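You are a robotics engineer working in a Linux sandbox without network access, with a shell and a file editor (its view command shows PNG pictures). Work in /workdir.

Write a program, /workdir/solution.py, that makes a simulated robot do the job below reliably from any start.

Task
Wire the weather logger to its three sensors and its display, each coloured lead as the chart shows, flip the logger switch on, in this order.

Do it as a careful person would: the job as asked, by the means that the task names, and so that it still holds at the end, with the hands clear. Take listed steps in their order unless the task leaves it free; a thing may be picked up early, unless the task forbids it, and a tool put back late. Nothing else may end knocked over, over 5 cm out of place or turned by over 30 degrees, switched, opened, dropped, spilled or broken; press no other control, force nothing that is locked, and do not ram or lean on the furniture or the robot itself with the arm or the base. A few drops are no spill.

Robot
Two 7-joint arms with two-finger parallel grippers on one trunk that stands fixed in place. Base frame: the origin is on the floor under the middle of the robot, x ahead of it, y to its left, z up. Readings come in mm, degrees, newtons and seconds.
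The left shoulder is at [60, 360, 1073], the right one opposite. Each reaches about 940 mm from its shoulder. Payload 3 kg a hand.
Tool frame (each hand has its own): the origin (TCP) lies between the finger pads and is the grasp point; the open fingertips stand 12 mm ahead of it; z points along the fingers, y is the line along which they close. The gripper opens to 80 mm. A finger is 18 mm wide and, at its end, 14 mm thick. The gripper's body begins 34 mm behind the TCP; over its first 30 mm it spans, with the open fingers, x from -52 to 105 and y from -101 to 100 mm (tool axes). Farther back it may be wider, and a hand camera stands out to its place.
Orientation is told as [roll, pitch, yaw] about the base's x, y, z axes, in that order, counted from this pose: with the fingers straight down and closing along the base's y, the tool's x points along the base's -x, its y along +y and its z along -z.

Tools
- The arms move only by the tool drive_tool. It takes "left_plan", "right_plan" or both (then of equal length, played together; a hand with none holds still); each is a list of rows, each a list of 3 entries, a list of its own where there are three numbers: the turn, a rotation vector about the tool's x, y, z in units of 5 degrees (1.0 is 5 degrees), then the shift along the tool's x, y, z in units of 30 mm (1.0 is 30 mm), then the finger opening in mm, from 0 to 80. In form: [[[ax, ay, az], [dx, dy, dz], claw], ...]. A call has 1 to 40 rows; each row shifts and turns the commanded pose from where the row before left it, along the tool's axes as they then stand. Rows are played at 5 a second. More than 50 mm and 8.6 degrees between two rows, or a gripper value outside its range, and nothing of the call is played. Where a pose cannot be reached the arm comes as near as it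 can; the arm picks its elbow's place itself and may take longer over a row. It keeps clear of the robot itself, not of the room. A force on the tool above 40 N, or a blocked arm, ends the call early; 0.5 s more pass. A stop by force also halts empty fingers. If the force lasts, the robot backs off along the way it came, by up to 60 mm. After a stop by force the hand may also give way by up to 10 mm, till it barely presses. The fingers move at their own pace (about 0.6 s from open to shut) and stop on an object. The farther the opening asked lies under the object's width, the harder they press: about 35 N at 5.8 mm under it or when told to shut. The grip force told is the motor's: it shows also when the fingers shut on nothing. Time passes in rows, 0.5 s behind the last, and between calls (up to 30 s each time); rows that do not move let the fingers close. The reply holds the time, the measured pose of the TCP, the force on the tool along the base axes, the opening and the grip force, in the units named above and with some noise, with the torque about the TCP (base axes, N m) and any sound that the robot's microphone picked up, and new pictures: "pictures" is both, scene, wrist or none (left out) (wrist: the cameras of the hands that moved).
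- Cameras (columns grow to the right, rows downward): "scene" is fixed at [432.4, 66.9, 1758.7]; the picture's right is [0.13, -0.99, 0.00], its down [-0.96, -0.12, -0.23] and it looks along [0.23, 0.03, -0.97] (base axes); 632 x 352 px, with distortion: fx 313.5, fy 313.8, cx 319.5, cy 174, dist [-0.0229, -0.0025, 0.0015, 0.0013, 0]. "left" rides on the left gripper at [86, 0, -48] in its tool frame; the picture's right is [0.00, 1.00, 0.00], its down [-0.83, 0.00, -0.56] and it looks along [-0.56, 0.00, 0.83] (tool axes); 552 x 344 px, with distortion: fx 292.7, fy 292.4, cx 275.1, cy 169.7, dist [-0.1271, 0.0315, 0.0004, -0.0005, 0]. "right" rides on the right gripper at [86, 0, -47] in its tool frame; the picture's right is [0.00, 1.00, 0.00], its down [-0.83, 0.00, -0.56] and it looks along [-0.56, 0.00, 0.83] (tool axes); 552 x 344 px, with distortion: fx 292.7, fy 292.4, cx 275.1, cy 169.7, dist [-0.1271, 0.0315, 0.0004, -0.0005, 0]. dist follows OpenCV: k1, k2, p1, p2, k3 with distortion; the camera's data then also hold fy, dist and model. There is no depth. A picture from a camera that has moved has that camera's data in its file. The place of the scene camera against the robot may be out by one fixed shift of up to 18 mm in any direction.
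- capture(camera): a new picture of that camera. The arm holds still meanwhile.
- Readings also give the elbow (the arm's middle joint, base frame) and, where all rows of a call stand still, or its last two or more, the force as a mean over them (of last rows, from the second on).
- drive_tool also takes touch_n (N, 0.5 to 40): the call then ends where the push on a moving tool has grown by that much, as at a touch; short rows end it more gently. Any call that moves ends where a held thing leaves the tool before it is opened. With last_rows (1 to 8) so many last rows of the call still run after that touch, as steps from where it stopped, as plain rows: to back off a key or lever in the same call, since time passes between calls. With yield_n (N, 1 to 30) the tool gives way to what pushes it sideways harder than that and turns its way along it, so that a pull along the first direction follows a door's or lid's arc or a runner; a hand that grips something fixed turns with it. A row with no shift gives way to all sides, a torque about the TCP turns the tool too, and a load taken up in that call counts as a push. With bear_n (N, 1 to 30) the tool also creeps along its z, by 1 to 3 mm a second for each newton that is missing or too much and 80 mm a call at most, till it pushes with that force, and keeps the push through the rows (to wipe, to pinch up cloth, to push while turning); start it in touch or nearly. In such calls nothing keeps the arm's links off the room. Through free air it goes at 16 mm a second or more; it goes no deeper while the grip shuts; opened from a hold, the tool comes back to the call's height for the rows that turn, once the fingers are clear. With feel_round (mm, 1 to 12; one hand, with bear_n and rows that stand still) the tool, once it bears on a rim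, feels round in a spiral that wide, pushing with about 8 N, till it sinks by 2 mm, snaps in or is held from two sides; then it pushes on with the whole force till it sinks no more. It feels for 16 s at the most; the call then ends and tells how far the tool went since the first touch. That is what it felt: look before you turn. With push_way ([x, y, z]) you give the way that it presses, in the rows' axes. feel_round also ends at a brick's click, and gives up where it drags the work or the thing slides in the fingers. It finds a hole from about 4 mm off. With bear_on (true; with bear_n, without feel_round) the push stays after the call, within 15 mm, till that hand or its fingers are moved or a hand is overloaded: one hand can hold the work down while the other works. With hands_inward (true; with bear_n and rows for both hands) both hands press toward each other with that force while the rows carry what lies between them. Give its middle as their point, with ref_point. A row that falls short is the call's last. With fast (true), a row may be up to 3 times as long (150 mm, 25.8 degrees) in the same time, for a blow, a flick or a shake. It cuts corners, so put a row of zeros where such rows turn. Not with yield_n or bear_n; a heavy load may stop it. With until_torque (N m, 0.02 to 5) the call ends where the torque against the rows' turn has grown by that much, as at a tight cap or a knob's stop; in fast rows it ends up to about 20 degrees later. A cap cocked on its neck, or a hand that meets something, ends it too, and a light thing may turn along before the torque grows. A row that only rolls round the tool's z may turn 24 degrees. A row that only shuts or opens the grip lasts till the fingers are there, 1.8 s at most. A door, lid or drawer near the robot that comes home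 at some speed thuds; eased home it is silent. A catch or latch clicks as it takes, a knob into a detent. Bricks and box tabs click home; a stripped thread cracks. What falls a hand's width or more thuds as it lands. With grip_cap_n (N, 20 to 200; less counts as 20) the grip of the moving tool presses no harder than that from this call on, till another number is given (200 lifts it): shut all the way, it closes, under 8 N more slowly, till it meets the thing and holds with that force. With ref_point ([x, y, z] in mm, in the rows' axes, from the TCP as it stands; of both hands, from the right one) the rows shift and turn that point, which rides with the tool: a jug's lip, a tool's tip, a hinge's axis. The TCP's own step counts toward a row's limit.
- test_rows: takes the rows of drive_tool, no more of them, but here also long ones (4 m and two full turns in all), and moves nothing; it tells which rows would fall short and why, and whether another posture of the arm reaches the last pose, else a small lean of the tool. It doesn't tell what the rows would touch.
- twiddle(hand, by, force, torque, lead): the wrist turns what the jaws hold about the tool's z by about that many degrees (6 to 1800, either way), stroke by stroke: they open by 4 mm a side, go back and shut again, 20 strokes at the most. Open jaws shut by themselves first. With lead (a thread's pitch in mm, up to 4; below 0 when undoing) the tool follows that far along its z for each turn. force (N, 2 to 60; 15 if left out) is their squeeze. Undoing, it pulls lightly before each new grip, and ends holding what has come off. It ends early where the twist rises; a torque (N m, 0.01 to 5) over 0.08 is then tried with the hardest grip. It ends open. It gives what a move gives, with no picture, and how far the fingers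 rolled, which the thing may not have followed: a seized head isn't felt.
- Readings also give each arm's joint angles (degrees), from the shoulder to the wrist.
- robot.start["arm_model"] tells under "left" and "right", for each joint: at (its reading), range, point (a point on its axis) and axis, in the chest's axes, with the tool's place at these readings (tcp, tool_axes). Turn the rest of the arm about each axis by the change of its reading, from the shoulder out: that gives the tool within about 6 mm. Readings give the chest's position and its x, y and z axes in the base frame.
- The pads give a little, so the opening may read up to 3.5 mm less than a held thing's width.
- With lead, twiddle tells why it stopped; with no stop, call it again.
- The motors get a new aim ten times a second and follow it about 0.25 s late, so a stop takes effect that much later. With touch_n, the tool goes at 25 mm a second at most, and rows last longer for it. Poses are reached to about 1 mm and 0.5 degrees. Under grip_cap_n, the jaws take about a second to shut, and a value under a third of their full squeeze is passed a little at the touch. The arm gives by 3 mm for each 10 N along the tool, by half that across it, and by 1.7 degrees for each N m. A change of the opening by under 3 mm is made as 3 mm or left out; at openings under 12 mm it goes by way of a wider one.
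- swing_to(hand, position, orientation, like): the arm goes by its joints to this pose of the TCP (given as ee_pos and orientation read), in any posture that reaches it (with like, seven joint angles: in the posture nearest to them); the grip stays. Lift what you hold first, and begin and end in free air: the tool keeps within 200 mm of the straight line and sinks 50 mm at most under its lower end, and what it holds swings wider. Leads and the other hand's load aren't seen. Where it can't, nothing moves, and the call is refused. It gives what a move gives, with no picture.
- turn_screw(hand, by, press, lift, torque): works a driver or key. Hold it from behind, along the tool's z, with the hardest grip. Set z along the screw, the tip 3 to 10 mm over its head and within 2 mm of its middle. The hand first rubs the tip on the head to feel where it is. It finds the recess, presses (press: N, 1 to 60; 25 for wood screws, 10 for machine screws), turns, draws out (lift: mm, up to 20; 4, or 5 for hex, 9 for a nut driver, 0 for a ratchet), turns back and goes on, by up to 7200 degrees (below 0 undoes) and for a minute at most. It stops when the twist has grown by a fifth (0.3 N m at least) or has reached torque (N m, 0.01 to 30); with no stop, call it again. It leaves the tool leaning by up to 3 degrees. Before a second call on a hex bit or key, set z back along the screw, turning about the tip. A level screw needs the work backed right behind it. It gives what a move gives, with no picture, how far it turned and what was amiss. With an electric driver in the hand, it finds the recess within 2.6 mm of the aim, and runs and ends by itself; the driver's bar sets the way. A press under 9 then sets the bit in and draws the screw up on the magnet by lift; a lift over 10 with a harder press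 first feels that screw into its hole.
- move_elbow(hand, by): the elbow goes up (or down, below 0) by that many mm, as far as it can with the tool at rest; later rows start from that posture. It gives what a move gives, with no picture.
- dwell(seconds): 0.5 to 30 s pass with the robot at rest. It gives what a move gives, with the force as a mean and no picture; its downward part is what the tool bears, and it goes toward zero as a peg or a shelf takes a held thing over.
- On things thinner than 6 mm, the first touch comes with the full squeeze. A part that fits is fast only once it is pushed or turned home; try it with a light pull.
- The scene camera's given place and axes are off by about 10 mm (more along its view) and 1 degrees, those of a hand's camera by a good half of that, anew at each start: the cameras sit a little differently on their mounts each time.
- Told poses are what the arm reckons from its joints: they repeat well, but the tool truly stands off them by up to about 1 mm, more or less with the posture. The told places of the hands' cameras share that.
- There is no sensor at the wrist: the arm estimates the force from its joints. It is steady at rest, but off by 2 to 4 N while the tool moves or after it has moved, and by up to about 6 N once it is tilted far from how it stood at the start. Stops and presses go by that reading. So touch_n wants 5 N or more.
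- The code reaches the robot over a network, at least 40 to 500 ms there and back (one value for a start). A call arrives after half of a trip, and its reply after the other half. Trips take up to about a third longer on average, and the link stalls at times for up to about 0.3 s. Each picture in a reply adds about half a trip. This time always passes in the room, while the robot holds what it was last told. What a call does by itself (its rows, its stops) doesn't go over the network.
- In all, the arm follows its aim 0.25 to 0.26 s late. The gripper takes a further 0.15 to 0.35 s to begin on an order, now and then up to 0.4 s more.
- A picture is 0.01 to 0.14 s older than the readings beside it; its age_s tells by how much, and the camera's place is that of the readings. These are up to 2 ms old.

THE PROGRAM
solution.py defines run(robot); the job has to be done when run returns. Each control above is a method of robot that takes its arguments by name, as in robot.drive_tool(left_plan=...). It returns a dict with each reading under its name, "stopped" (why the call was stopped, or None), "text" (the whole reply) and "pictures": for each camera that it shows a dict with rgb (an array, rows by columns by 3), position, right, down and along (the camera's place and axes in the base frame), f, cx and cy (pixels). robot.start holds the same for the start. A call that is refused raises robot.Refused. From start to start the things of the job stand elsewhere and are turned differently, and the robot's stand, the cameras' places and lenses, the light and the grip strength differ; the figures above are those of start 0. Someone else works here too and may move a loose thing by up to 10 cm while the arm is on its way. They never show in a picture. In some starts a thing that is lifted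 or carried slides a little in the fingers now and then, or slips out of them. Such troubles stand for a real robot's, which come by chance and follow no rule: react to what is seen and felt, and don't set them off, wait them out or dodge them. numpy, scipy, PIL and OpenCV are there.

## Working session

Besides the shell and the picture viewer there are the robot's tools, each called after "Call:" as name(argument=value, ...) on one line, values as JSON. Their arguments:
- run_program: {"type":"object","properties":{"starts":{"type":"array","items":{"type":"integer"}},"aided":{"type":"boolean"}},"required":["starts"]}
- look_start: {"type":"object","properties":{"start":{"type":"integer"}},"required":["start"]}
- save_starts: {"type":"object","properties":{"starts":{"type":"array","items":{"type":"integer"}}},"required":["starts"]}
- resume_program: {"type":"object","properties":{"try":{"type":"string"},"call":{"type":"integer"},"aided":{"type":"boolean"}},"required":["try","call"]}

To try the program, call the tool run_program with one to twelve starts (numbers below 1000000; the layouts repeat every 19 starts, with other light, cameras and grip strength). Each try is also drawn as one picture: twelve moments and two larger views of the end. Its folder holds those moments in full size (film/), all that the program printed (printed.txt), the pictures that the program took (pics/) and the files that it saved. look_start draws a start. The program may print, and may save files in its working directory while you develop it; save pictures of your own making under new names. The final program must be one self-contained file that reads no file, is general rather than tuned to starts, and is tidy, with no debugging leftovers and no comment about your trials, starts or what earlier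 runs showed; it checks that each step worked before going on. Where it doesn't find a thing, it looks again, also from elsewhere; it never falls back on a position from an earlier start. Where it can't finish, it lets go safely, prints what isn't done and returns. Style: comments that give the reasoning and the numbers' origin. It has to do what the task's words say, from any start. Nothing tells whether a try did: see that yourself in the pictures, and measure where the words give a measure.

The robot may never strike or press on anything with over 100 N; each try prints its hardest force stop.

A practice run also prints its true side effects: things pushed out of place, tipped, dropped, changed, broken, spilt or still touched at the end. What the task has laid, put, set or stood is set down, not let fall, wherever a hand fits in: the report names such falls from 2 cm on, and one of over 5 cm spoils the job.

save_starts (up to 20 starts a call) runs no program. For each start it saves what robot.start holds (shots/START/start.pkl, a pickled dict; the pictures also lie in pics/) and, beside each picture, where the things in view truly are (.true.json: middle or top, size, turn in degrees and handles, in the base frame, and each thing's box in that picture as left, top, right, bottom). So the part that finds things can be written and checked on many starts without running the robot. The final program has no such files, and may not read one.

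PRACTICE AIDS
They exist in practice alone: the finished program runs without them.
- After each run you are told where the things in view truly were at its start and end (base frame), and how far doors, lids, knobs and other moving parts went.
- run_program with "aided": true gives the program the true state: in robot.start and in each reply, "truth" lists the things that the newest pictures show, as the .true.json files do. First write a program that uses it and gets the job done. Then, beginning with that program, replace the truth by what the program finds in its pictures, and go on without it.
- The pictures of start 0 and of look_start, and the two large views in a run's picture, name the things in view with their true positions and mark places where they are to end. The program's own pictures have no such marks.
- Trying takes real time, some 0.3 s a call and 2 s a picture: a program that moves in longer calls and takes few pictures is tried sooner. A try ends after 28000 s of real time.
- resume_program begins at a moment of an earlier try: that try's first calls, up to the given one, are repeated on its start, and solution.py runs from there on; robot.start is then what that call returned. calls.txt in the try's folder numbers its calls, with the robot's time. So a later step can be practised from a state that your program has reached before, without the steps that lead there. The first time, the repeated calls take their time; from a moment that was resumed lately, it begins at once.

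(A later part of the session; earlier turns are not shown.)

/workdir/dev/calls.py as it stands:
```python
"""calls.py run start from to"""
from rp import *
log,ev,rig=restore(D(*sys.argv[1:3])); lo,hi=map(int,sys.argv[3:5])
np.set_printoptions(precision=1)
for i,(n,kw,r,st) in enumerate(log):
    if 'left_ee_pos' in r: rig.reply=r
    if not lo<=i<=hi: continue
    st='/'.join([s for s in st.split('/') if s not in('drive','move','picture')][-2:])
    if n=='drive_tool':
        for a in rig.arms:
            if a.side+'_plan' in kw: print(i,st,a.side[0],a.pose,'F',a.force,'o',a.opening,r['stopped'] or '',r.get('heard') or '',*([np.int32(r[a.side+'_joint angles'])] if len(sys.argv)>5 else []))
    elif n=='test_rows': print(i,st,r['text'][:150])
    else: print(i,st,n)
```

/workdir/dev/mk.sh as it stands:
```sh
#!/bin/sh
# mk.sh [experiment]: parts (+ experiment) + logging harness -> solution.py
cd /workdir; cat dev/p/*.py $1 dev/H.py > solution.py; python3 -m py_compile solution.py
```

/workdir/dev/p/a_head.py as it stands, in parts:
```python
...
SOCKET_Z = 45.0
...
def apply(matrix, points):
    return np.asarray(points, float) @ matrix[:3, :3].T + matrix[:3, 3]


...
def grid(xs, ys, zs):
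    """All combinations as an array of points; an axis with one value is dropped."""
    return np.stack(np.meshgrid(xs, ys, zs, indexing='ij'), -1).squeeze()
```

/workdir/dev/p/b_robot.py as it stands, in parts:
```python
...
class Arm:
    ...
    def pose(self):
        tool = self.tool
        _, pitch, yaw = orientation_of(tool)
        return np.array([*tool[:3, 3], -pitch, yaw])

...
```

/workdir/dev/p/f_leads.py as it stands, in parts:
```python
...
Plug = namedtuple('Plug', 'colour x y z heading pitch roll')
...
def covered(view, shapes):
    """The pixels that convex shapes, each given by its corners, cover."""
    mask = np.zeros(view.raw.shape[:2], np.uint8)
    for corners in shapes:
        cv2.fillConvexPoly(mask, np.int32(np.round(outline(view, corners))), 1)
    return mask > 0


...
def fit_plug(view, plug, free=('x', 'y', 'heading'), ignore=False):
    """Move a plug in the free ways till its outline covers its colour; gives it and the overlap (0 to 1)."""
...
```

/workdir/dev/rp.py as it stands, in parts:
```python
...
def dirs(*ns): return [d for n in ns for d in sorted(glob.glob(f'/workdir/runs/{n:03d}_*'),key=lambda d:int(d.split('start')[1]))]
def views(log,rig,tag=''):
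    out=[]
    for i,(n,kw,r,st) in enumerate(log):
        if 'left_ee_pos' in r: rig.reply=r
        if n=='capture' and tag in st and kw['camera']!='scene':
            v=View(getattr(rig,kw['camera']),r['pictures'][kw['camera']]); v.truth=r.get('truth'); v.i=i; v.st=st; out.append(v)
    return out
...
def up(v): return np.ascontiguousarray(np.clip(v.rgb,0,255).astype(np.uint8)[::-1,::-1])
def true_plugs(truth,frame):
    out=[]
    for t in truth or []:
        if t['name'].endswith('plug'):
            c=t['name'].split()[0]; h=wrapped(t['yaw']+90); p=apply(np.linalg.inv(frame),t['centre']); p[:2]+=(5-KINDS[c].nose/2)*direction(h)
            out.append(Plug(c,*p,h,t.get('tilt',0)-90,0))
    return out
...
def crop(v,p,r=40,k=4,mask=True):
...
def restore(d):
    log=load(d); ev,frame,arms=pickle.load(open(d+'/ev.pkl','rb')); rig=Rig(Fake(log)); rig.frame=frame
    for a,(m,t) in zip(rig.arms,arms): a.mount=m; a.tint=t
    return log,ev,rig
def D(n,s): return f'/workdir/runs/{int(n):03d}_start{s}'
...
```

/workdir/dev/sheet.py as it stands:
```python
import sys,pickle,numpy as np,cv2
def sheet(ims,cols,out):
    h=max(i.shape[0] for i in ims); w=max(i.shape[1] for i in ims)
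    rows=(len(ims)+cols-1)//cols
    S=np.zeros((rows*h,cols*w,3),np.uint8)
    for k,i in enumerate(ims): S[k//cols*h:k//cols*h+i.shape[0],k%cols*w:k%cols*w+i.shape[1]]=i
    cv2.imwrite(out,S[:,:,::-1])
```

```bash
cd /workdir; python3 dev/calls.py 11 5 286 301; python3 dev/calls.py 11 5 464 475; python3 - <<'E'
import sys; sys.path.insert(0,'dev')
from rp import *
log,ev,rig=restore(D(11,5))
for i in (294,295,296,297,471,472,473): print(i,log[i][0],log[i][2]['text'][:420].replace('\n',' | '))
E
```

```text
286 way_in/reaches every row is in reach
287 pick/travel l [-276.6  335.4   97.1   -0.1  119.5] F [-1.7  1.2 -0.4] o 25.9  
288 measure/look capture
289 plug_in/pick l [-277.3  338.5   41.1   32.1  120.3] F [-1.4  0.6 -1.3] o 25.9  
290 plug_in/pick l [-277.4  338.2   16.5   32.   120.3] F [-3.1 -2.4  2.1] o 25.9  
291 pick/settle l [-277.4  338.2   16.5   32.   119.8] F [-2.   0.2  0. ] o 25.9  
292 pick/settle l [-277.5  337.6   16.6   32.   120.3] F [-0.6 -0.6 -0.5] o 25.9  
293 pick/settle l [-277.5  337.7   16.6   32.   120.3] F [-0.6 -1.  -0.6] o 25.9  
294 pick/settle l [-277.7  337.5   15.6   32.   119.8] F [-0.6 -0.  -0.5] o 25.9  
295 pick/grip l [-277.5  337.8   15.6   32.   119.8] F [-1.  -0.5 -1.1] o 13.0  
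296 plug_in/carry l [-275.2  337.1   38.3   32.   119.8] F [-0.8  0.4 -3.3] o 13.0  
297 plug_in/carry l [-276.5  335.7   55.9    0.2  119.5] F [ 0.2 -0.2 -1.7] o 13.0  
298 plug_in/carry l [-249.   237.1   55.1   -0.    55.5] F [-1.2  1.7  0.5] o 0.0 stopped in row 10 (left hand): the held thing left the tool; the commanded pose is now the measured one 
299 attempt/rest l [-240.   500.   319.9  -15.1    0.2] F [ 0.7 -2.6  0.2] o 0.0  
300 rest/swing swing_to
301 survey/travel l [-239.8  499.9  319.9  -15.2    0.3] F [-1.  -1.  -0.3] o 0.0  
464 way_in/reaches every row is in reach
465 pick/travel r [-273.7   33.8   96.    -0.   118.8] F [0.2 0.6 2.3] o 28.1  
466 measure/look capture
467 plug_in/pick r [-270.4   33.1   41.3   31.9  119.4] F [-1.3  0.6  4.2] o 28.1  
468 plug_in/pick r [-271.1   33.7   16.2   32.2  119.1] F [-1.6 -0.9  6.3] o 28.1  
469 pick/grip r [-271.1   33.8   16.2   32.2  119.1] F [-1.6 -0.9  6.3] o 15.1  
470 plug_in/carry r [-271.8   33.    38.5   31.9  118.8] F [-2.8 -1.1  5.2] o 15.1  
471 plug_in/carry r [-271.7   33.    56.6   -0.1  118.6] F [-1.5  0.8  2.3] o 15.1  
472 plug_in/carry r [-228.6  -25.    56.5   -0.     0. ] F [-0.8  0.2  4.6] o 0.0 stopped in row 18 (right hand): the held thing left the tool; the commanded pose is now the measured one 
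473 attempt/rest r [-199.8 -370.5  320.   -15.     0.1] F [ 1.6 -2.2  2.7] o 0.0  
474 rest/swing swing_to
475 survey/travel l [-240.   499.9  320.1  -15.2    0. ] F [-0.7 -1.2 -1.6] o 24.0  
294 drive_tool time: 546.8 | left_ee_pos: [371.6, 269.9, 745.5] | left_orientation: [0.0, -32.0, 119.8] | left_ft_force: [-0.6, 0.0, -0.5] | left_torque: [0.11, 0.12, 0.05] | left_opening: 25.9 | left_gripper_force: 0.0 | left_joint angles: [-78.1, -58.1, 120.6, 145.4, 52.2, 51.7, 111.9] | left_elbow: [69.2, 61.2, 1203.9] | right_ee_pos: [449.2, -437.8, 1050.1] | right_orientation: [-0.1, 15.0, 0.0] | right_ft_force: [0.1, -0.4, 1.1] | right_torque: [-0.0
295 drive_tool time: 548.4 | left_ee_pos: [371.8, 270.2, 745.5] | left_orientation: [0.0, -32.0, 119.8] | left_ft_force: [-1.0, -0.5, -1.1] | left_mean force: [-1.05, -0.34, -0.72] | left_torque: [0.14, 0.06, 0.05] | left_opening: 13.0 | left_gripper_force: 40.2 | left_joint angles: [-78.1, -58.1, 120.6, 145.4, 52.2, 51.6, 111.8] | left_elbow: [69.9, 61.0, 1204.0] | right_ee_pos: [449.1, -437.8, 1050.1] | right_orientation: [-0.1, 15.0, 0.0] | right_ft_fo
296 drive_tool time: 549.6 | left_ee_pos: [374.1, 269.5, 768.2] | left_orientation: [0.0, -32.0, 119.8] | left_ft_force: [-0.8, 0.4, -3.3] | left_torque: [0.18, 0.06, 0.09] | left_opening: 13.0 | left_gripper_force: 40.1 | left_joint angles: [-74.5, -58.1, 115.8, 146.3, 50.8, 55.0, 111.4] | left_elbow: [54.9, 63.2, 1208.9] | right_ee_pos: [449.2, -437.7, 1050.1] | right_orientation: [-0.1, 15.0, 0.0] | right_ft_force: [-0.1, -0.2, 0.9] | right_torque: [-0
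297 drive_tool time: 551.4 | left_ee_pos: [372.8, 268.1, 785.8] | left_orientation: [-0.1, -0.2, 119.5] | left_ft_force: [0.2, -0.2, -1.7] | left_torque: [0.08, 0.05, -0.03] | left_opening: 13.0 | left_gripper_force: 40.3 | left_joint angles: [-75.9, -37.4, 112.9, 158.9, 83.1, 34.1, 79.9] | left_elbow: [81.0, 130.9, 1304.0] | right_ee_pos: [449.1, -437.8, 1050.1] | right_orientation: [-0.1, 15.0, 0.0] | right_ft_force: [-0.4, -1.2, 0.7] | right_torque: [-
471 drive_tool time: 854.7 | left_ee_pos: [409.2, 432.3, 1050.0] | left_orientation: [0.0, 15.3, 0.0] | left_ft_force: [-0.7, -1.9, -2.4] | left_torque: [0.21, 0.03, 0.07] | left_opening: 24.0 | left_gripper_force: 0.0 | left_joint angles: [-10.7, -23.1, 0.3, 143.5, -2.7, 74.6, -9.4] | left_elbow: [13.0, 351.2, 1396.0] | right_ee_pos: [377.5, -34.6, 786.5] | right_orientation: [0.0, 0.1, 118.6] | right_ft_force: [-1.5, 0.8, 2.3] | right_torque: [-0.24, -0
472 drive_tool time: 859.0 | left_ee_pos: [409.3, 432.2, 1050.1] | left_orientation: [0.0, 15.2, 0.0] | left_ft_force: [0.5, -0.5, -2.1] | left_torque: [0.09, 0.12, 0.16] | left_opening: 24.0 | left_gripper_force: 0.1 | left_joint angles: [-10.7, -23.0, 0.3, 143.5, -2.6, 74.6, -9.3] | left_elbow: [13.0, 351.2, 1396.0] | right_ee_pos: [420.6, -92.6, 786.4] | right_orientation: [0.3, 0.0, 0.0] | right_ft_force: [-0.8, 0.2, 4.6] | right_torque: [-0.22, -0.08
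473 drive_tool time: 862.8 | left_ee_pos: [409.3, 432.2, 1050.1] | left_orientation: [0.0, 15.2, 0.0] | left_ft_force: [1.8, -0.3, -1.2] | left_torque: [0.09, 0.27, 0.13] | left_opening: 24.0 | left_gripper_force: 0.2 | left_joint angles: [-10.7, -23.1, 0.3, 143.5, -2.7, 74.6, -9.3] | left_elbow: [13.0, 351.2, 1396.0] | right_ee_pos: [449.3, -438.1, 1049.9] | right_orientation: [0.1, 15.0, 0.1] | right_ft_force: [1.6, -2.2, 2.7] | right_torque: [0.06, 0.0
```

View /workdir/runs/011_start5/film.png

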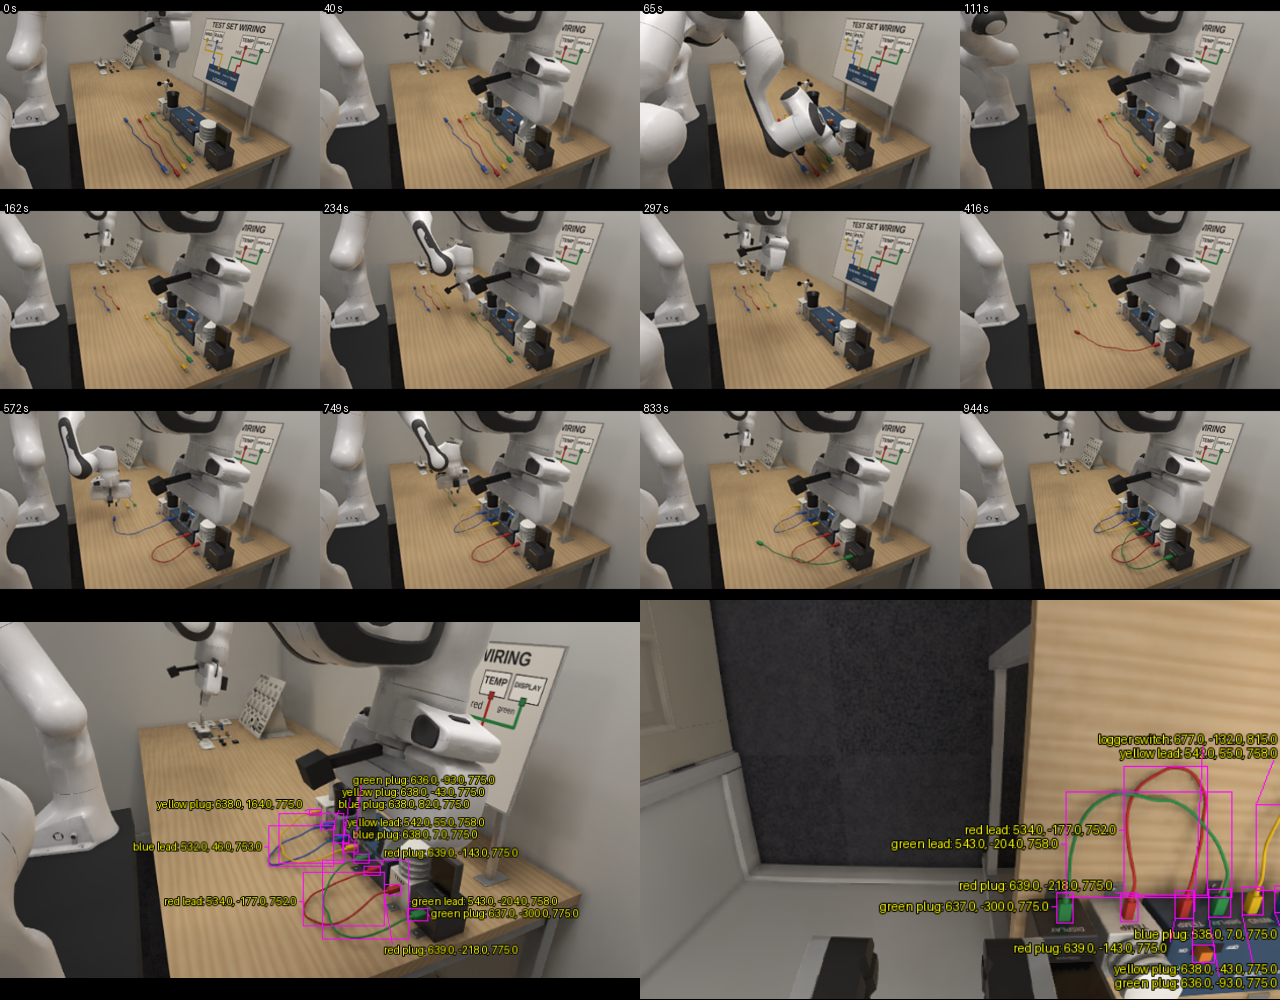

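```bash
cd /workdir; cat > dev/v14.py <<'E'
from rp import *
import sys
ims=[];ims2=[]
for s in (3,5):
    log,ev,rig=restore(D(11,s)); V=[v for v in views(log,rig) if v.st.endswith('plug_in/look/picture')]
    for v in V:
        if v.opening<17: ims.append(cv2.resize(up(v)[0:200,176:376],None,fx=1.5,fy=1.5))
        else: ims2.append(up(v))
def tile(ims,n):
    ims=ims+[0*ims[0]]*(-len(ims)%n); return np.vstack([np.hstack(ims[i:i+n]) for i in range(0,len(ims),n)])
cv2.imwrite('dev/a.png',tile(ims,4)[...,::-1]); cv2.imwrite('dev/b.png',tile(ims2[:8:2]+ims2[9::4],2)[...,::-1])
E
python3 dev/v14.py
```

```text
(no output)
```

View /workdir/dev/a.png

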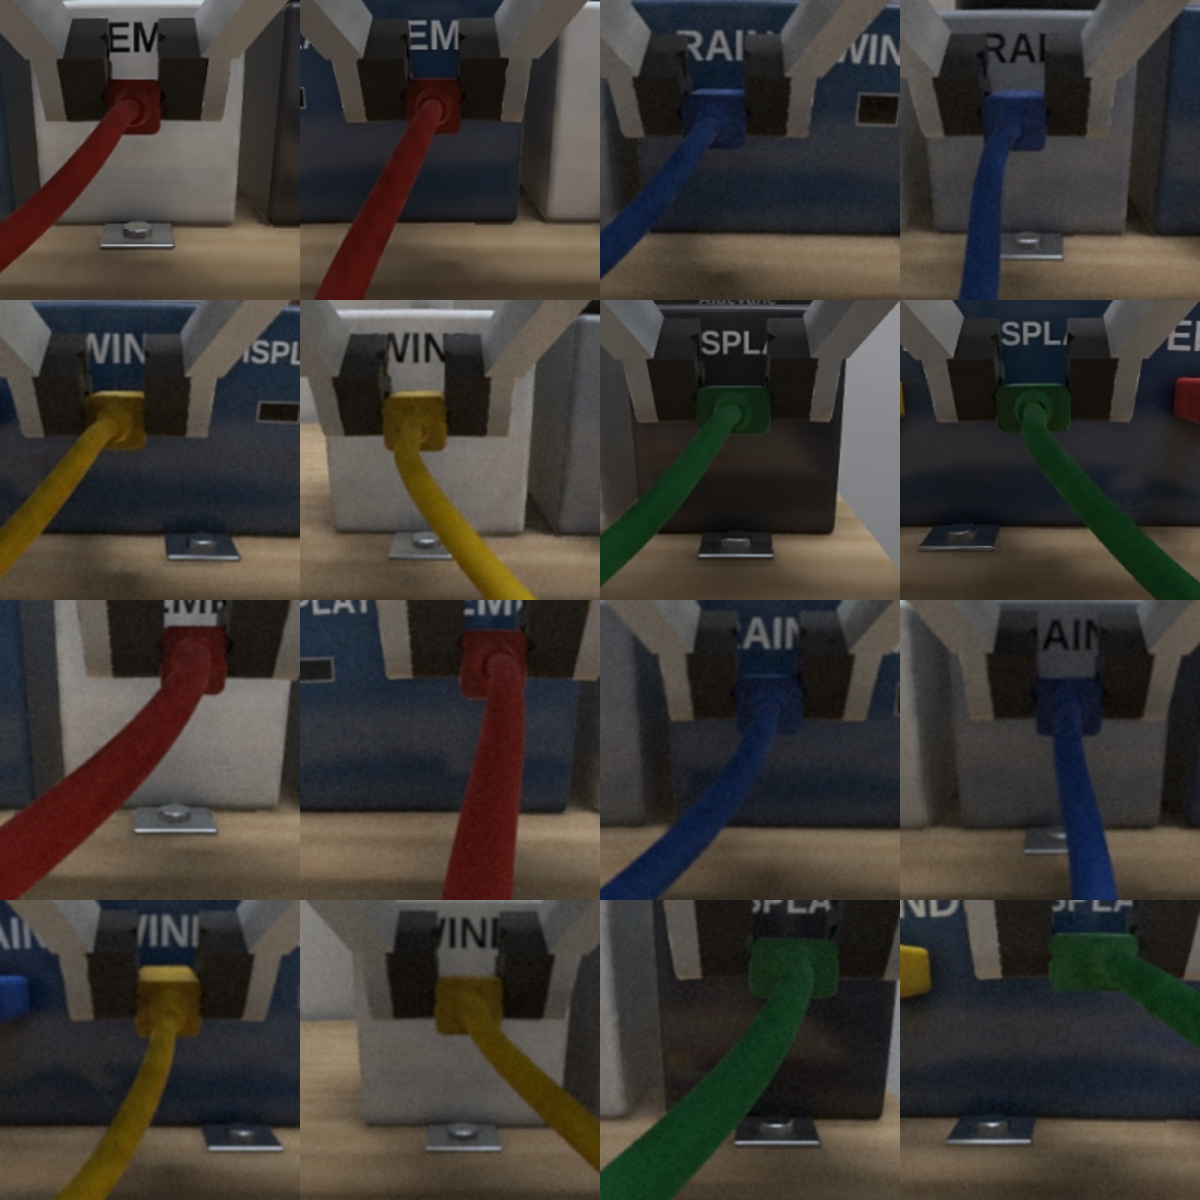

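View /workdir/dev/b.png

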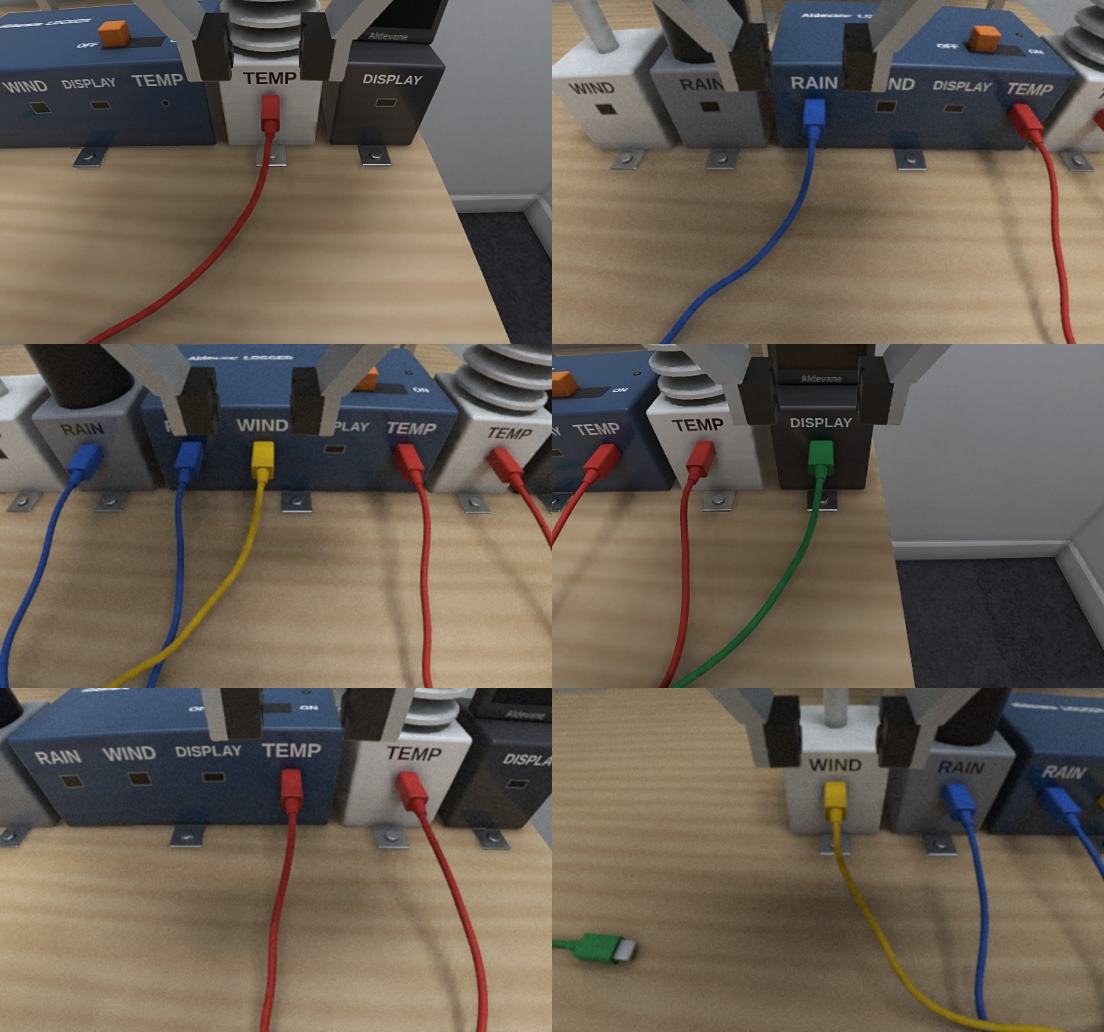

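```bash
cd /workdir; cat > dev/v15.py <<'E'
from rp import *
import sys
ims=[]
for s in (3,5,7,9):
    d=D(11,s); log,ev,rig=restore(d); V=[v for v in views(log,rig) if v.st.endswith('plug_in/look/picture') and v.opening>17]
    PH=[e for e in ev if e[0]=='push_home']
    for v in V:
        e=[e for e in PH if e[1]<v.i][-1]; c=e[2][1]; y=e[2][2][1]
        p=Plug(c,-13,y,45,0,0,0)
        face=covered(v,[grid([-8],[y-40,y+40],[SOCKET_Z+6,90]).reshape(-1,3)])
        out=[]
        for free in (('x',),('x','y')):
            q,o=fit_plug(v,p,free); out+=[q.x+13,q.y-y,o]
        print(s,c,y,np.array(out)); ims.append(crop(v,q,r=35))
def tile(ims,n):
    ims=ims+[0*ims[0]]*(-len(ims)%n); return np.vstack([np.hstack(ims[i:i+n]) for i in range(0,len(ims),n)])
cv2.imwrite('dev/a.png',cv2.resize(tile(ims,8),None,fx=.7,fy=.7)[...,::-1])
E
python3 dev/v15.py
```

```text
3 red -149.8 [-0.15  0.    0.92 -0.11 -0.24  0.93]
3 red -74.8 [-0.19  0.    0.89 -0.25 -0.58  0.92]
3 blue 75.0 [ 8.41  0.    0.87  8.42 -0.01  0.87]
3 blue 151.0 [ 0.57  0.    0.9   0.54 -0.52  0.95]
3 yellow 25.4 [0.99 0.   0.9  0.93 0.06 0.9 ]
3 yellow 232.0 [-0.37  0.    0.94 -0.38 -0.11  0.95]
3 green -231.8 [0.5  0.   0.93 0.48 0.12 0.94]
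3 green -24.6 [1.13 0.   0.95 1.2  0.08 0.95]
5 red -150.4 [0.81 0.   0.91 0.66 0.36 0.94]
5 red -75.0 [-0.05  0.    0.93 -0.06  0.2   0.93]
5 blue 75.2 [ 8.5   0.    0.87  8.5  -0.68  0.89]
5 blue 150.2 [ 1.47  0.    0.91  1.55 -0.39  0.93]
5 yellow 24.8 [1.47 0.   0.91 1.51 0.35 0.92]
5 yellow 232.2 [ 0.99  0.    0.95  0.99 -0.04  0.94]
5 green -232.2 [1.7  0.   0.91 1.63 0.4  0.94]
5 green -24.6 [ 0.99  0.    0.93  1.01 -0.23  0.94]
7 red -150.8 [0.1  0.   0.85 0.06 0.75 0.93]
7 red -75.6 [0.79 0.   0.87 0.76 0.68 0.93]
7 blue 75.6 [ 8.25  0.    0.82  8.72 -1.43  0.85]
7 blue 150.4 [ 0.76  0.    0.9   0.88 -0.62  0.94]
7 yellow 25.0 [ 0.56  0.    0.91  0.55 -0.19  0.91]
7 yellow 232.2 [-0.17  0.    0.9  -0.17 -0.42  0.95]
7 green -233.2 [1.09 0.   0.85 1.   1.12 0.95]
7 green -25.4 [1.92 0.   0.94 1.89 0.07 0.94]
9 red -150.2 [-0.13  0.    0.92 -0.23  0.31  0.93]
9 red -74.8 [0.26 0.   0.94 0.15 0.24 0.94]
9 blue 75.6 [ 8.04  0.    0.84  8.   -0.58  0.85]
9 blue 150.8 [ 1.61  0.    0.82  1.59 -1.14  0.95]
9 yellow 25.2 [0.91 0.   0.9  0.83 0.19 0.9 ]
9 yellow 232.4 [-0.62  0.    0.93 -0.71  0.22  0.94]
9 green -231.6 [ 1.1   0.    0.94  1.04 -0.18  0.94]
9 green -25.0 [1.62 0.   0.94 1.68 0.37 0.94]
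```

View /workdir/dev/a.png

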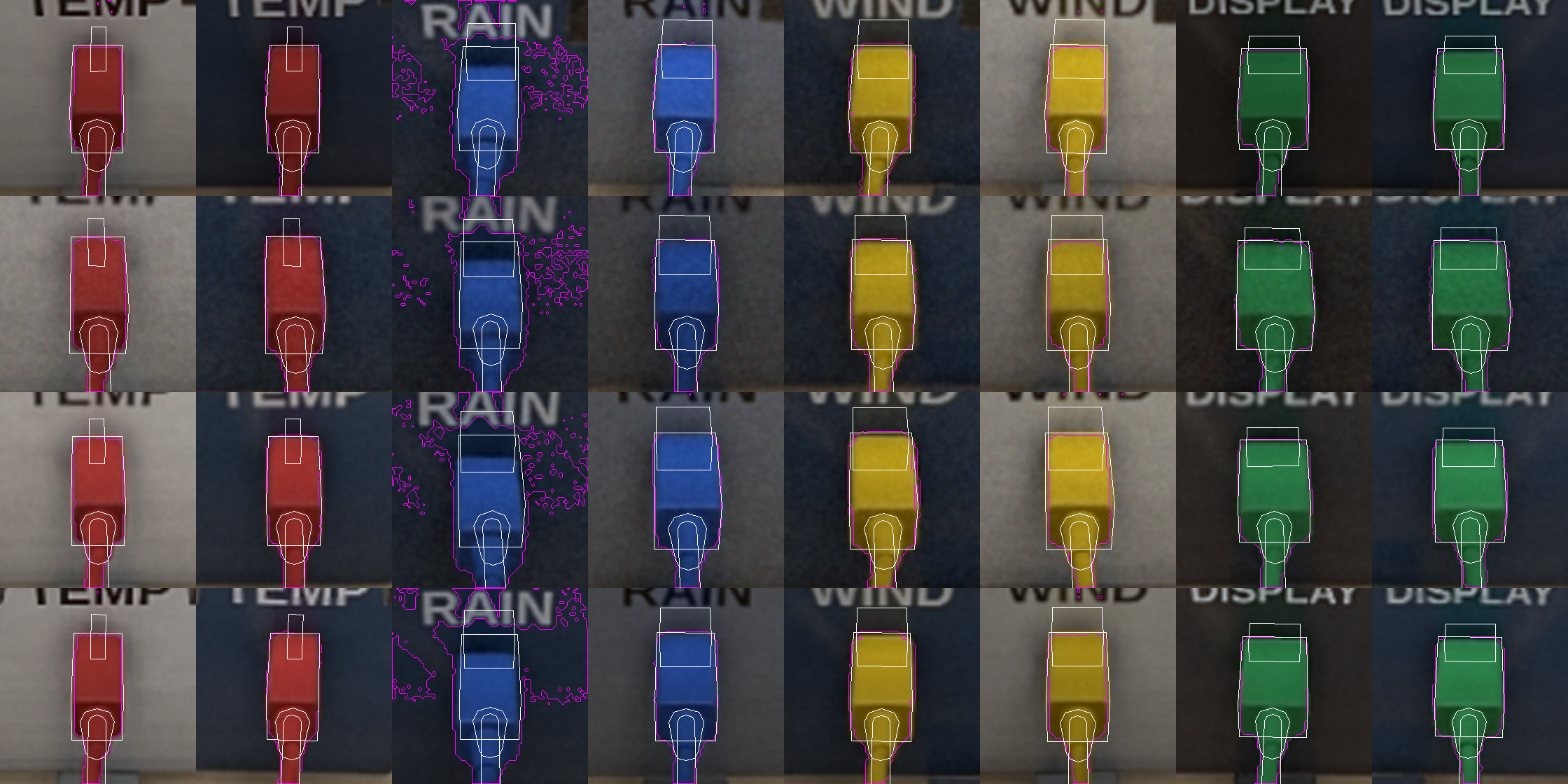

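```bash
cd /workdir; cat > dev/slide.py <<'E'
"""slide.py run [starts]: change of the held plug's true place in the tool frame during each hold"""
from rp import *
np.set_printoptions(precision=1)
for d in ([D(sys.argv[1],s) for s in sys.argv[2:]] or dirs(int(sys.argv[1]))):
    log,ev,rig=restore(d); hold={}
    for i,(n,kw,r,st) in enumerate(log):
        if n!='drive_tool': continue
        rig.reply=r
        if r['stopped'] and 'left the tool' in r['stopped']: print(d[-8:],i,'LOST',st.split('/')[-4:-2])
        for a in rig.arms:
            if a.side+'_plan' not in kw: continue
            held=kw[a.side+'_plan'][-1][2]==0 and a.opening>5
            T=[t for t in true_plugs(r.get('truth'),rig.frame) if np.linalg.norm(np.array(t[1:4])-a.pose[:3])<30]
            if held and T:
                p=np.array([*apply(np.linalg.inv(a.tool),T[0][1:4]),abs(T[0].pitch)+a.pose[3]])
                if a.side in hold and (np.linalg.norm((p-hold[a.side])[:3])>1.9): print(d[-8:],i,T[0].colour,st.split('/')[-4:-2],hold[a.side],'->',p)
                hold[a.side]=p
            elif not held: hold.pop(a.side,None)
E
python3 dev/slide.py 11; sh dev/mk.sh
```

```text
1_start5 298 LOST ['plug_in', 'carry']
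1_start5 472 LOST ['plug_in', 'carry']
1_start7 142 yellow ['shift_plug', 'carry'] [ 1.6 -0.2  8.1  1.4] -> [ 2.9  7.4 28.7 -0.2]
1_start7 143 green ['shift_plug', 'carry'] [ 2.9  7.4 28.7 -0.2] -> [ 0.9 -0.3  8.2  0.1]
1_start7 222 red ['plug_in', 'carry'] [-1.3  0.3 12.8 32.2] -> [-1.2  0.5 14.9 31.9]
1_start7 258 blue ['plug_in', 'carry'] [-2.7  1.2 13.3 31.8] -> [-1.8 -1.1 13.7 31.9]
1_start7 323 yellow ['plug_in', 'carry'] [-3.2  0.8 14.1 32.2] -> [-2.  -0.9 14.7 32. ]
1_start9 194 red ['plug_in', 'carry'] [-2.2  0.5 11.9 32. ] -> [-1.4  0.8 13.9 31.8]
1_start9 227 red ['plug_in', 'carry'] [-2.   0.2 14.4 31.8] -> [-2.4 -0.2 12.5 32.2]
```

Call:
run_program(starts=[19,21,23,25,29,30], aided=true)

```text
start 19: the program ran to its end; ended at 438 s after 241 calls; force stops 0; side effects: none; picture: runs/012_start19/film.png
truly, at the start (base frame, mm): blue lead middle [505.0, 144.0, 733.0]; blue plug middle [516.0, 347.0, 736.0], turned -3.0 degrees; blue plug middle [497.0, -60.0, 736.0], turned 178.0 degrees; red lead middle [529.0, 66.0, 733.0]; red plug middle [498.0, 268.0, 736.0], turned 14.0 degrees; red plug middle [549.0, -137.0, 736.0], turned -173.0 degrees; yellow lead middle [598.0, 55.0, 733.0]; yellow plug middle [601.0, 259.0, 736.0], turned -1.0 degrees; yellow plug middle [594.0, -148.0, 736.0], turned 179.0 degrees; green lead middle [654.0, 170.0, 733.0]; green plug middle [679.0, 370.0, 735.0], turned -7.0 degrees; green plug middle [629.0, -30.0, 735.0], turned 173.0 degrees; logger switch middle [727.0, 40.0, 815.0], slid to 0.0 (shut 0.0, open 22.0)
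truly, at the end (base frame, mm): blue lead middle [433.0, 643.0, 734.0]; blue plug middle [415.0, 844.0, 736.0], turned 2.0 degrees; blue plug middle [466.0, 443.0, 737.0], turned -172.0 degrees; red lead middle [459.0, 663.0, 733.0]; red plug middle [477.0, 862.0, 736.0], turned 1.0 degrees; red plug middle [450.0, 460.0, 736.0], turned 177.0 degrees; yellow lead middle [545.0, 662.0, 733.0]; yellow plug middle [544.0, 865.0, 736.0], turned -1.0 degrees; yellow plug middle [551.0, 459.0, 736.0], turned -178.0 degrees; green lead middle [596.0, 574.0, 733.0]; green plug middle [597.0, 775.0, 735.0], turned 0.0 degrees; green plug middle [593.0, 372.0, 735.0], turned 179.0 degrees; logger switch middle [727.0, 40.0, 815.0], slid to 0.0 (shut 0.0, open 22.0)
truly, parts that move: logger switch slides from 0 (shut) to 22 (open) mm: 0 at the start, 0 to 0 on the way, 0 at the end
Setback: the hand was stopped while carrying the green plug
Setback: no way to take the red plug
Setback: no way to take the red plug
Setback: no way to take the red plug
Setback: no way to take the red plug
Setback: no way to take the red plug
Setback: no way to take the red plug
Setback: no way to take the red plug
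Setback: no way to take the red plug
Setback: no way to take the red plug
Setback: no way to take the red plug
Not done: the red lead could not be wired

start 21: the program ran to its end; ended at 830 s after 467 calls; force stops 38, the hardest at 66 N; side effects: none; picture: runs/012_start21/film.png
truly, at the start (base frame, mm): blue lead middle [446.0, 10.0, 733.0]; blue plug middle [479.0, 211.0, 736.0], turned -9.0 degrees; blue plug middle [413.0, -191.0, 736.0], turned 171.0 degrees; red lead middle [550.0, 119.0, 733.0]; red plug middle [598.0, 318.0, 736.0], turned -18.0 degrees; red plug middle [504.0, -79.0, 736.0], turned 167.0 degrees; yellow lead middle [601.0, 147.0, 733.0]; yellow plug middle [639.0, 346.0, 736.0], turned -10.0 degrees; yellow plug middle [561.0, -51.0, 736.0], turned 173.0 degrees; green lead middle [595.0, 43.0, 734.0]; green plug middle [587.0, 242.0, 735.0], turned -4.0 degrees; green plug middle [585.0, -157.0, 735.0], turned 171.0 degrees; logger switch middle [677.0, -10.0, 815.0], slid to 0.0 (shut 0.0, open 22.0)
truly, at the end (base frame, mm): blue lead middle [532.0, 147.0, 752.0]; blue plug middle [638.0, 182.0, 775.0], turned -90.0 degrees; blue plug middle [638.0, 107.0, 775.0], turned -90.0 degrees; red lead middle [554.0, -25.0, 774.0]; red plug middle [638.0, -43.0, 775.0], turned -90.0 degrees; red plug middle [638.0, -118.0, 775.0], turned -90.0 degrees; yellow lead middle [525.0, 171.0, 746.0]; yellow plug middle [591.0, 307.0, 736.0], turned -68.0 degrees; yellow plug middle [638.0, 57.0, 775.0], turned -90.0 degrees; green lead middle [520.0, 613.0, 733.0]; green plug middle [563.0, 416.0, 735.0], turned -168.0 degrees; logger switch middle [677.0, -10.0, 815.0], slid to 0.0 (shut 0.0, open 22.0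)
truly, parts that move: logger switch slides from 0 (shut) to 22 (open) mm: 0 at the start, 0 to 0 on the way, 0 at the end
Setback: no room for the fingers at the blue plug
Setback: the hand was stopped while carrying the yellow plug
Setback: the left hand did not get to its place
Setback: the left hand did not get to its place
Setback: the left hand did not get to its place
Setback: the left hand did not get to its place
Setback: the left hand did not get to its place
Setback: the left hand did not get to its place
Setback: the left hand did not get to its place
Not done: the yellow lead could not be wired

start 23: the program ran to its end; ended at 879 s after 486 calls; force stops 0; side effects: none; picture: runs/012_start23/film.png
truly, at the start (base frame, mm): blue lead middle [523.0, -38.0, 733.0]; blue plug middle [565.0, 161.0, 736.0], turned -12.0 degrees; blue plug middle [480.0, -237.0, 736.0], turned 168.0 degrees; red lead middle [615.0, -23.0, 733.0]; red plug middle [611.0, 181.0, 736.0], turned 1.0 degrees; red plug middle [618.0, -227.0, 736.0], turned -179.0 degrees; yellow lead middle [667.0, 74.0, 733.0]; yellow plug middle [692.0, 276.0, 736.0], turned -7.0 degrees; yellow plug middle [642.0, -127.0, 736.0], turned 173.0 degrees; green lead middle [688.0, -16.0, 733.0]; green plug middle [690.0, 186.0, 735.0], turned -1.0 degrees; green plug middle [684.0, -217.0, 735.0], turned 179.0 degrees; logger switch middle [777.0, -60.0, 815.0], slid to 0.0 (shut 0.0, open 22.0)
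truly, at the end (base frame, mm): blue lead middle [632.0, 96.0, 753.0]; blue plug middle [738.0, 132.0, 775.0], turned -91.0 degrees; blue plug middle [738.0, 57.0, 775.0], turned -90.0 degrees; red lead middle [634.0, -127.0, 752.0]; red plug middle [739.0, -93.0, 775.0], turned -90.0 degrees; red plug middle [739.0, -168.0, 775.0], turned -90.0 degrees; yellow lead middle [642.0, 105.0, 758.0]; yellow plug middle [738.0, 214.0, 775.0], turned -90.0 degrees; yellow plug middle [738.0, 7.0, 775.0], turned -90.0 degrees; green lead middle [643.0, -154.0, 758.0]; green plug middle [736.0, -43.0, 775.0], turned -90.0 degrees; green plug middle [736.0, -250.0, 775.0], turned -90.0 degrees; logger switch middle [777.0, -82.0, 815.0], slid to 22.0 (shut 0.0, open 22.0)
truly, parts that move: logger switch slides from 0 (shut) to 22 (open) mm: 0 at the start, 0 to 22 on the way, 22 at the end
Setback: no room for the fingers at the yellow plug
Setback: no room for the fingers at the yellow plug
Setback: no room for the fingers at the yellow plug

start 25: the program ran to its end; ended at 507 s after 267 calls; force stops 0; side effects: none; picture: runs/012_start25/film.png
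truly, at the start (base frame, mm): blue lead middle [452.0, -60.0, 733.0]; blue plug middle [476.0, 142.0, 736.0], turned -7.0 degrees; blue plug middle [428.0, -262.0, 736.0], turned 173.0 degrees; red lead middle [529.0, -103.0, 733.0]; red plug middle [513.0, 99.0, 736.0], turned 1.0 degrees; red plug middle [542.0, -305.0, 736.0], turned -179.0 degrees; yellow lead middle [569.0, -12.0, 734.0]; yellow plug middle [557.0, 191.0, 736.0], turned -1.0 degrees; yellow plug middle [603.0, -212.0, 736.0], turned -166.0 degrees; green lead middle [587.0, -84.0, 733.0]; green plug middle [588.0, 117.0, 735.0], turned 0.0 degrees; green plug middle [585.0, -286.0, 735.0], turned 180.0 degrees; logger switch middle [677.0, -110.0, 815.0], slid to 0.0 (shut 0.0, open 22.0)
truly, at the end (base frame, mm): blue lead middle [369.0, 510.0, 733.0]; blue plug middle [364.0, 714.0, 736.0], turned 1.0 degrees; blue plug middle [381.0, 307.0, 736.0], turned -175.0 degrees; red lead middle [436.0, 512.0, 733.0]; red plug middle [449.0, 309.0, 736.0], turned -176.0 degrees; yellow lead middle [505.0, 520.0, 733.0]; yellow plug middle [494.0, 721.0, 736.0], turned -2.0 degrees; yellow plug middle [543.0, 322.0, 736.0], turned -159.0 degrees; green lead middle [562.0, 511.0, 733.0]; green plug middle [559.0, 713.0, 735.0], turned 0.0 degrees; green plug middle [566.0, 310.0, 735.0], turned -179.0 degrees; logger switch middle [677.0, -110.0, 815.0], slid to 0.0 (shut 0.0, open 22.0)
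truly, parts that move: logger switch slides from 0 (shut) to 22 (open) mm: 0 at the start, 0 to 0 on the way, 0 at the end
Setback: the red plug is not where it was
Setback: the red plug is not where it was
Setback: the red plug is not where it was
Setback: the red plug is not where it was
Setback: the red plug is not where it was
Setback: the red plug is not where it was
Setback: the red plug is not where it was
Setback: the red plug is not where it was
Setback: the red plug is not where it was
Setback: the red plug is not where it was
Not done: the red lead could not be wired

start 29: the program ran to its end; ended at 838 s after 472 calls; force stops 0; side effects: none; picture: runs/012_start29/film.png
truly, at the start (base frame, mm): blue lead middle [433.0, 24.0, 733.0]; blue plug middle [428.0, 227.0, 736.0], turned 1.0 degrees; blue plug middle [438.0, -179.0, 736.0], turned -179.0 degrees; red lead middle [514.0, -3.0, 733.0]; red plug middle [525.0, 201.0, 736.0], turned -3.0 degrees; red plug middle [502.0, -206.0, 736.0], turned 177.0 degrees; yellow lead middle [588.0, 56.0, 733.0]; yellow plug middle [570.0, 258.0, 736.0], turned 5.0 degrees; yellow plug middle [606.0, -147.0, 736.0], turned -175.0 degrees; green lead middle [621.0, 136.0, 733.0]; green plug middle [638.0, 336.0, 735.0], turned -7.0 degrees; green plug middle [609.0, -65.0, 735.0], turned 176.0 degrees; logger switch middle [677.0, -10.0, 815.0], slid to 0.0 (shut 0.0, open 22.0)
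truly, at the end (base frame, mm): blue lead middle [532.0, 146.0, 753.0]; blue plug middle [638.0, 182.0, 775.0], turned -90.0 degrees; blue plug middle [638.0, 107.0, 775.0], turned -90.0 degrees; red lead middle [533.0, -78.0, 753.0]; red plug middle [639.0, -42.0, 775.0], turned -92.0 degrees; red plug middle [639.0, -118.0, 775.0], turned -90.0 degrees; yellow lead middle [542.0, 155.0, 758.0]; yellow plug middle [638.0, 264.0, 775.0], turned -90.0 degrees; yellow plug middle [638.0, 57.0, 775.0], turned -90.0 degrees; green lead middle [621.0, 136.0, 733.0]; green plug middle [638.0, 336.0, 735.0], turned -7.0 degrees; green plug middle [609.0, -65.0, 735.0], turned 176.0 degrees; logger switch middle [677.0, -10.0, 815.0], slid to 0.0 (shut 0.0, open 22.0)
truly, parts that move: logger switch slides from 0 (shut) to 22 (open) mm: 0 at the start, 0 to 0 on the way, 0 at the end
Setback: the hand touched something at the green plug
Setback: the hand touched something at the green plug
Setback: the hand touched something at the green plug
Setback: the hand touched something at the green plug
Setback: the hand touched something at the green plug
Setback: the hand touched something at the green plug
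Setback: the hand touched something at the green plug
Setback: the hand touched something at the green plug
Setback: the hand touched something at the green plug
Setback: the hand touched something at the green plug
Not done: the green lead could not be wired

start 30: the program ran to its end; ended at 1373 s after 800 calls; force stops 0; side effects: none; picture: runs/012_start30/film.png
truly, at the start (base frame, mm): blue lead middle [450.0, 0.0, 733.0]; blue plug middle [437.0, 203.0, 736.0], turned 4.0 degrees; blue plug middle [463.0, -203.0, 736.0], turned -176.0 degrees; red lead middle [515.0, -4.0, 733.0]; red plug middle [493.0, 199.0, 736.0], turned 6.0 degrees; red plug middle [537.0, -207.0, 736.0], turned -174.0 degrees; yellow lead middle [633.0, 130.0, 736.0]; yellow plug middle [640.0, 334.0, 736.0], turned 0.0 degrees; yellow plug middle [635.0, -73.0, 736.0], turned -175.0 degrees; green lead middle [613.0, 33.0, 734.0]; green plug middle [601.0, 232.0, 735.0], turned 1.0 degrees; green plug middle [605.0, -167.0, 735.0], turned 171.0 degrees; logger switch middle [677.0, -10.0, 815.0], slid to 0.0 (shut 0.0, open 22.0)
truly, at the end (base frame, mm): blue lead middle [536.0, 153.0, 748.0]; blue plug middle [638.0, 182.0, 775.0], turned -90.0 degrees; blue plug middle [638.0, 107.0, 774.0], turned -90.0 degrees; red lead middle [533.0, -79.0, 753.0]; red plug middle [639.0, -43.0, 775.0], turned -90.0 degrees; red plug middle [639.0, -118.0, 775.0], turned -90.0 degrees; yellow lead middle [551.0, 180.0, 754.0]; yellow plug middle [638.0, 264.0, 776.0], turned -90.0 degrees; yellow plug middle [638.0, 57.0, 775.0], turned -90.0 degrees; green lead middle [496.0, 288.0, 733.0]; green plug middle [404.0, 447.0, 735.0], turned 46.0 degrees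; green plug middle [539.0, 112.0, 735.0], turned -147.0 degrees; logger switch middle [677.0, -10.0, 815.0], slid to 0.0 (shut 0.0, open 22.0)
truly, parts that move: logger switch slides from 0 (shut) to 22 (open) mm: 0 at the start, 0 to 0 on the way, 0 at the end
Setback: the red plug did not go into its socket
Setback: the hand touched something at the green plug
Setback: no way to take the green plug
Setback: no way to take the green plug
Setback: no way to take the green plug
Setback: no way to take the green plug
Setback: no way to take the green plug
Setback: no way to take the green plug
Setback: no way to take the green plug
Setback: no way to take the green plug
Setback: no way to take the green plug
Not done: the green lead could not be wired
```

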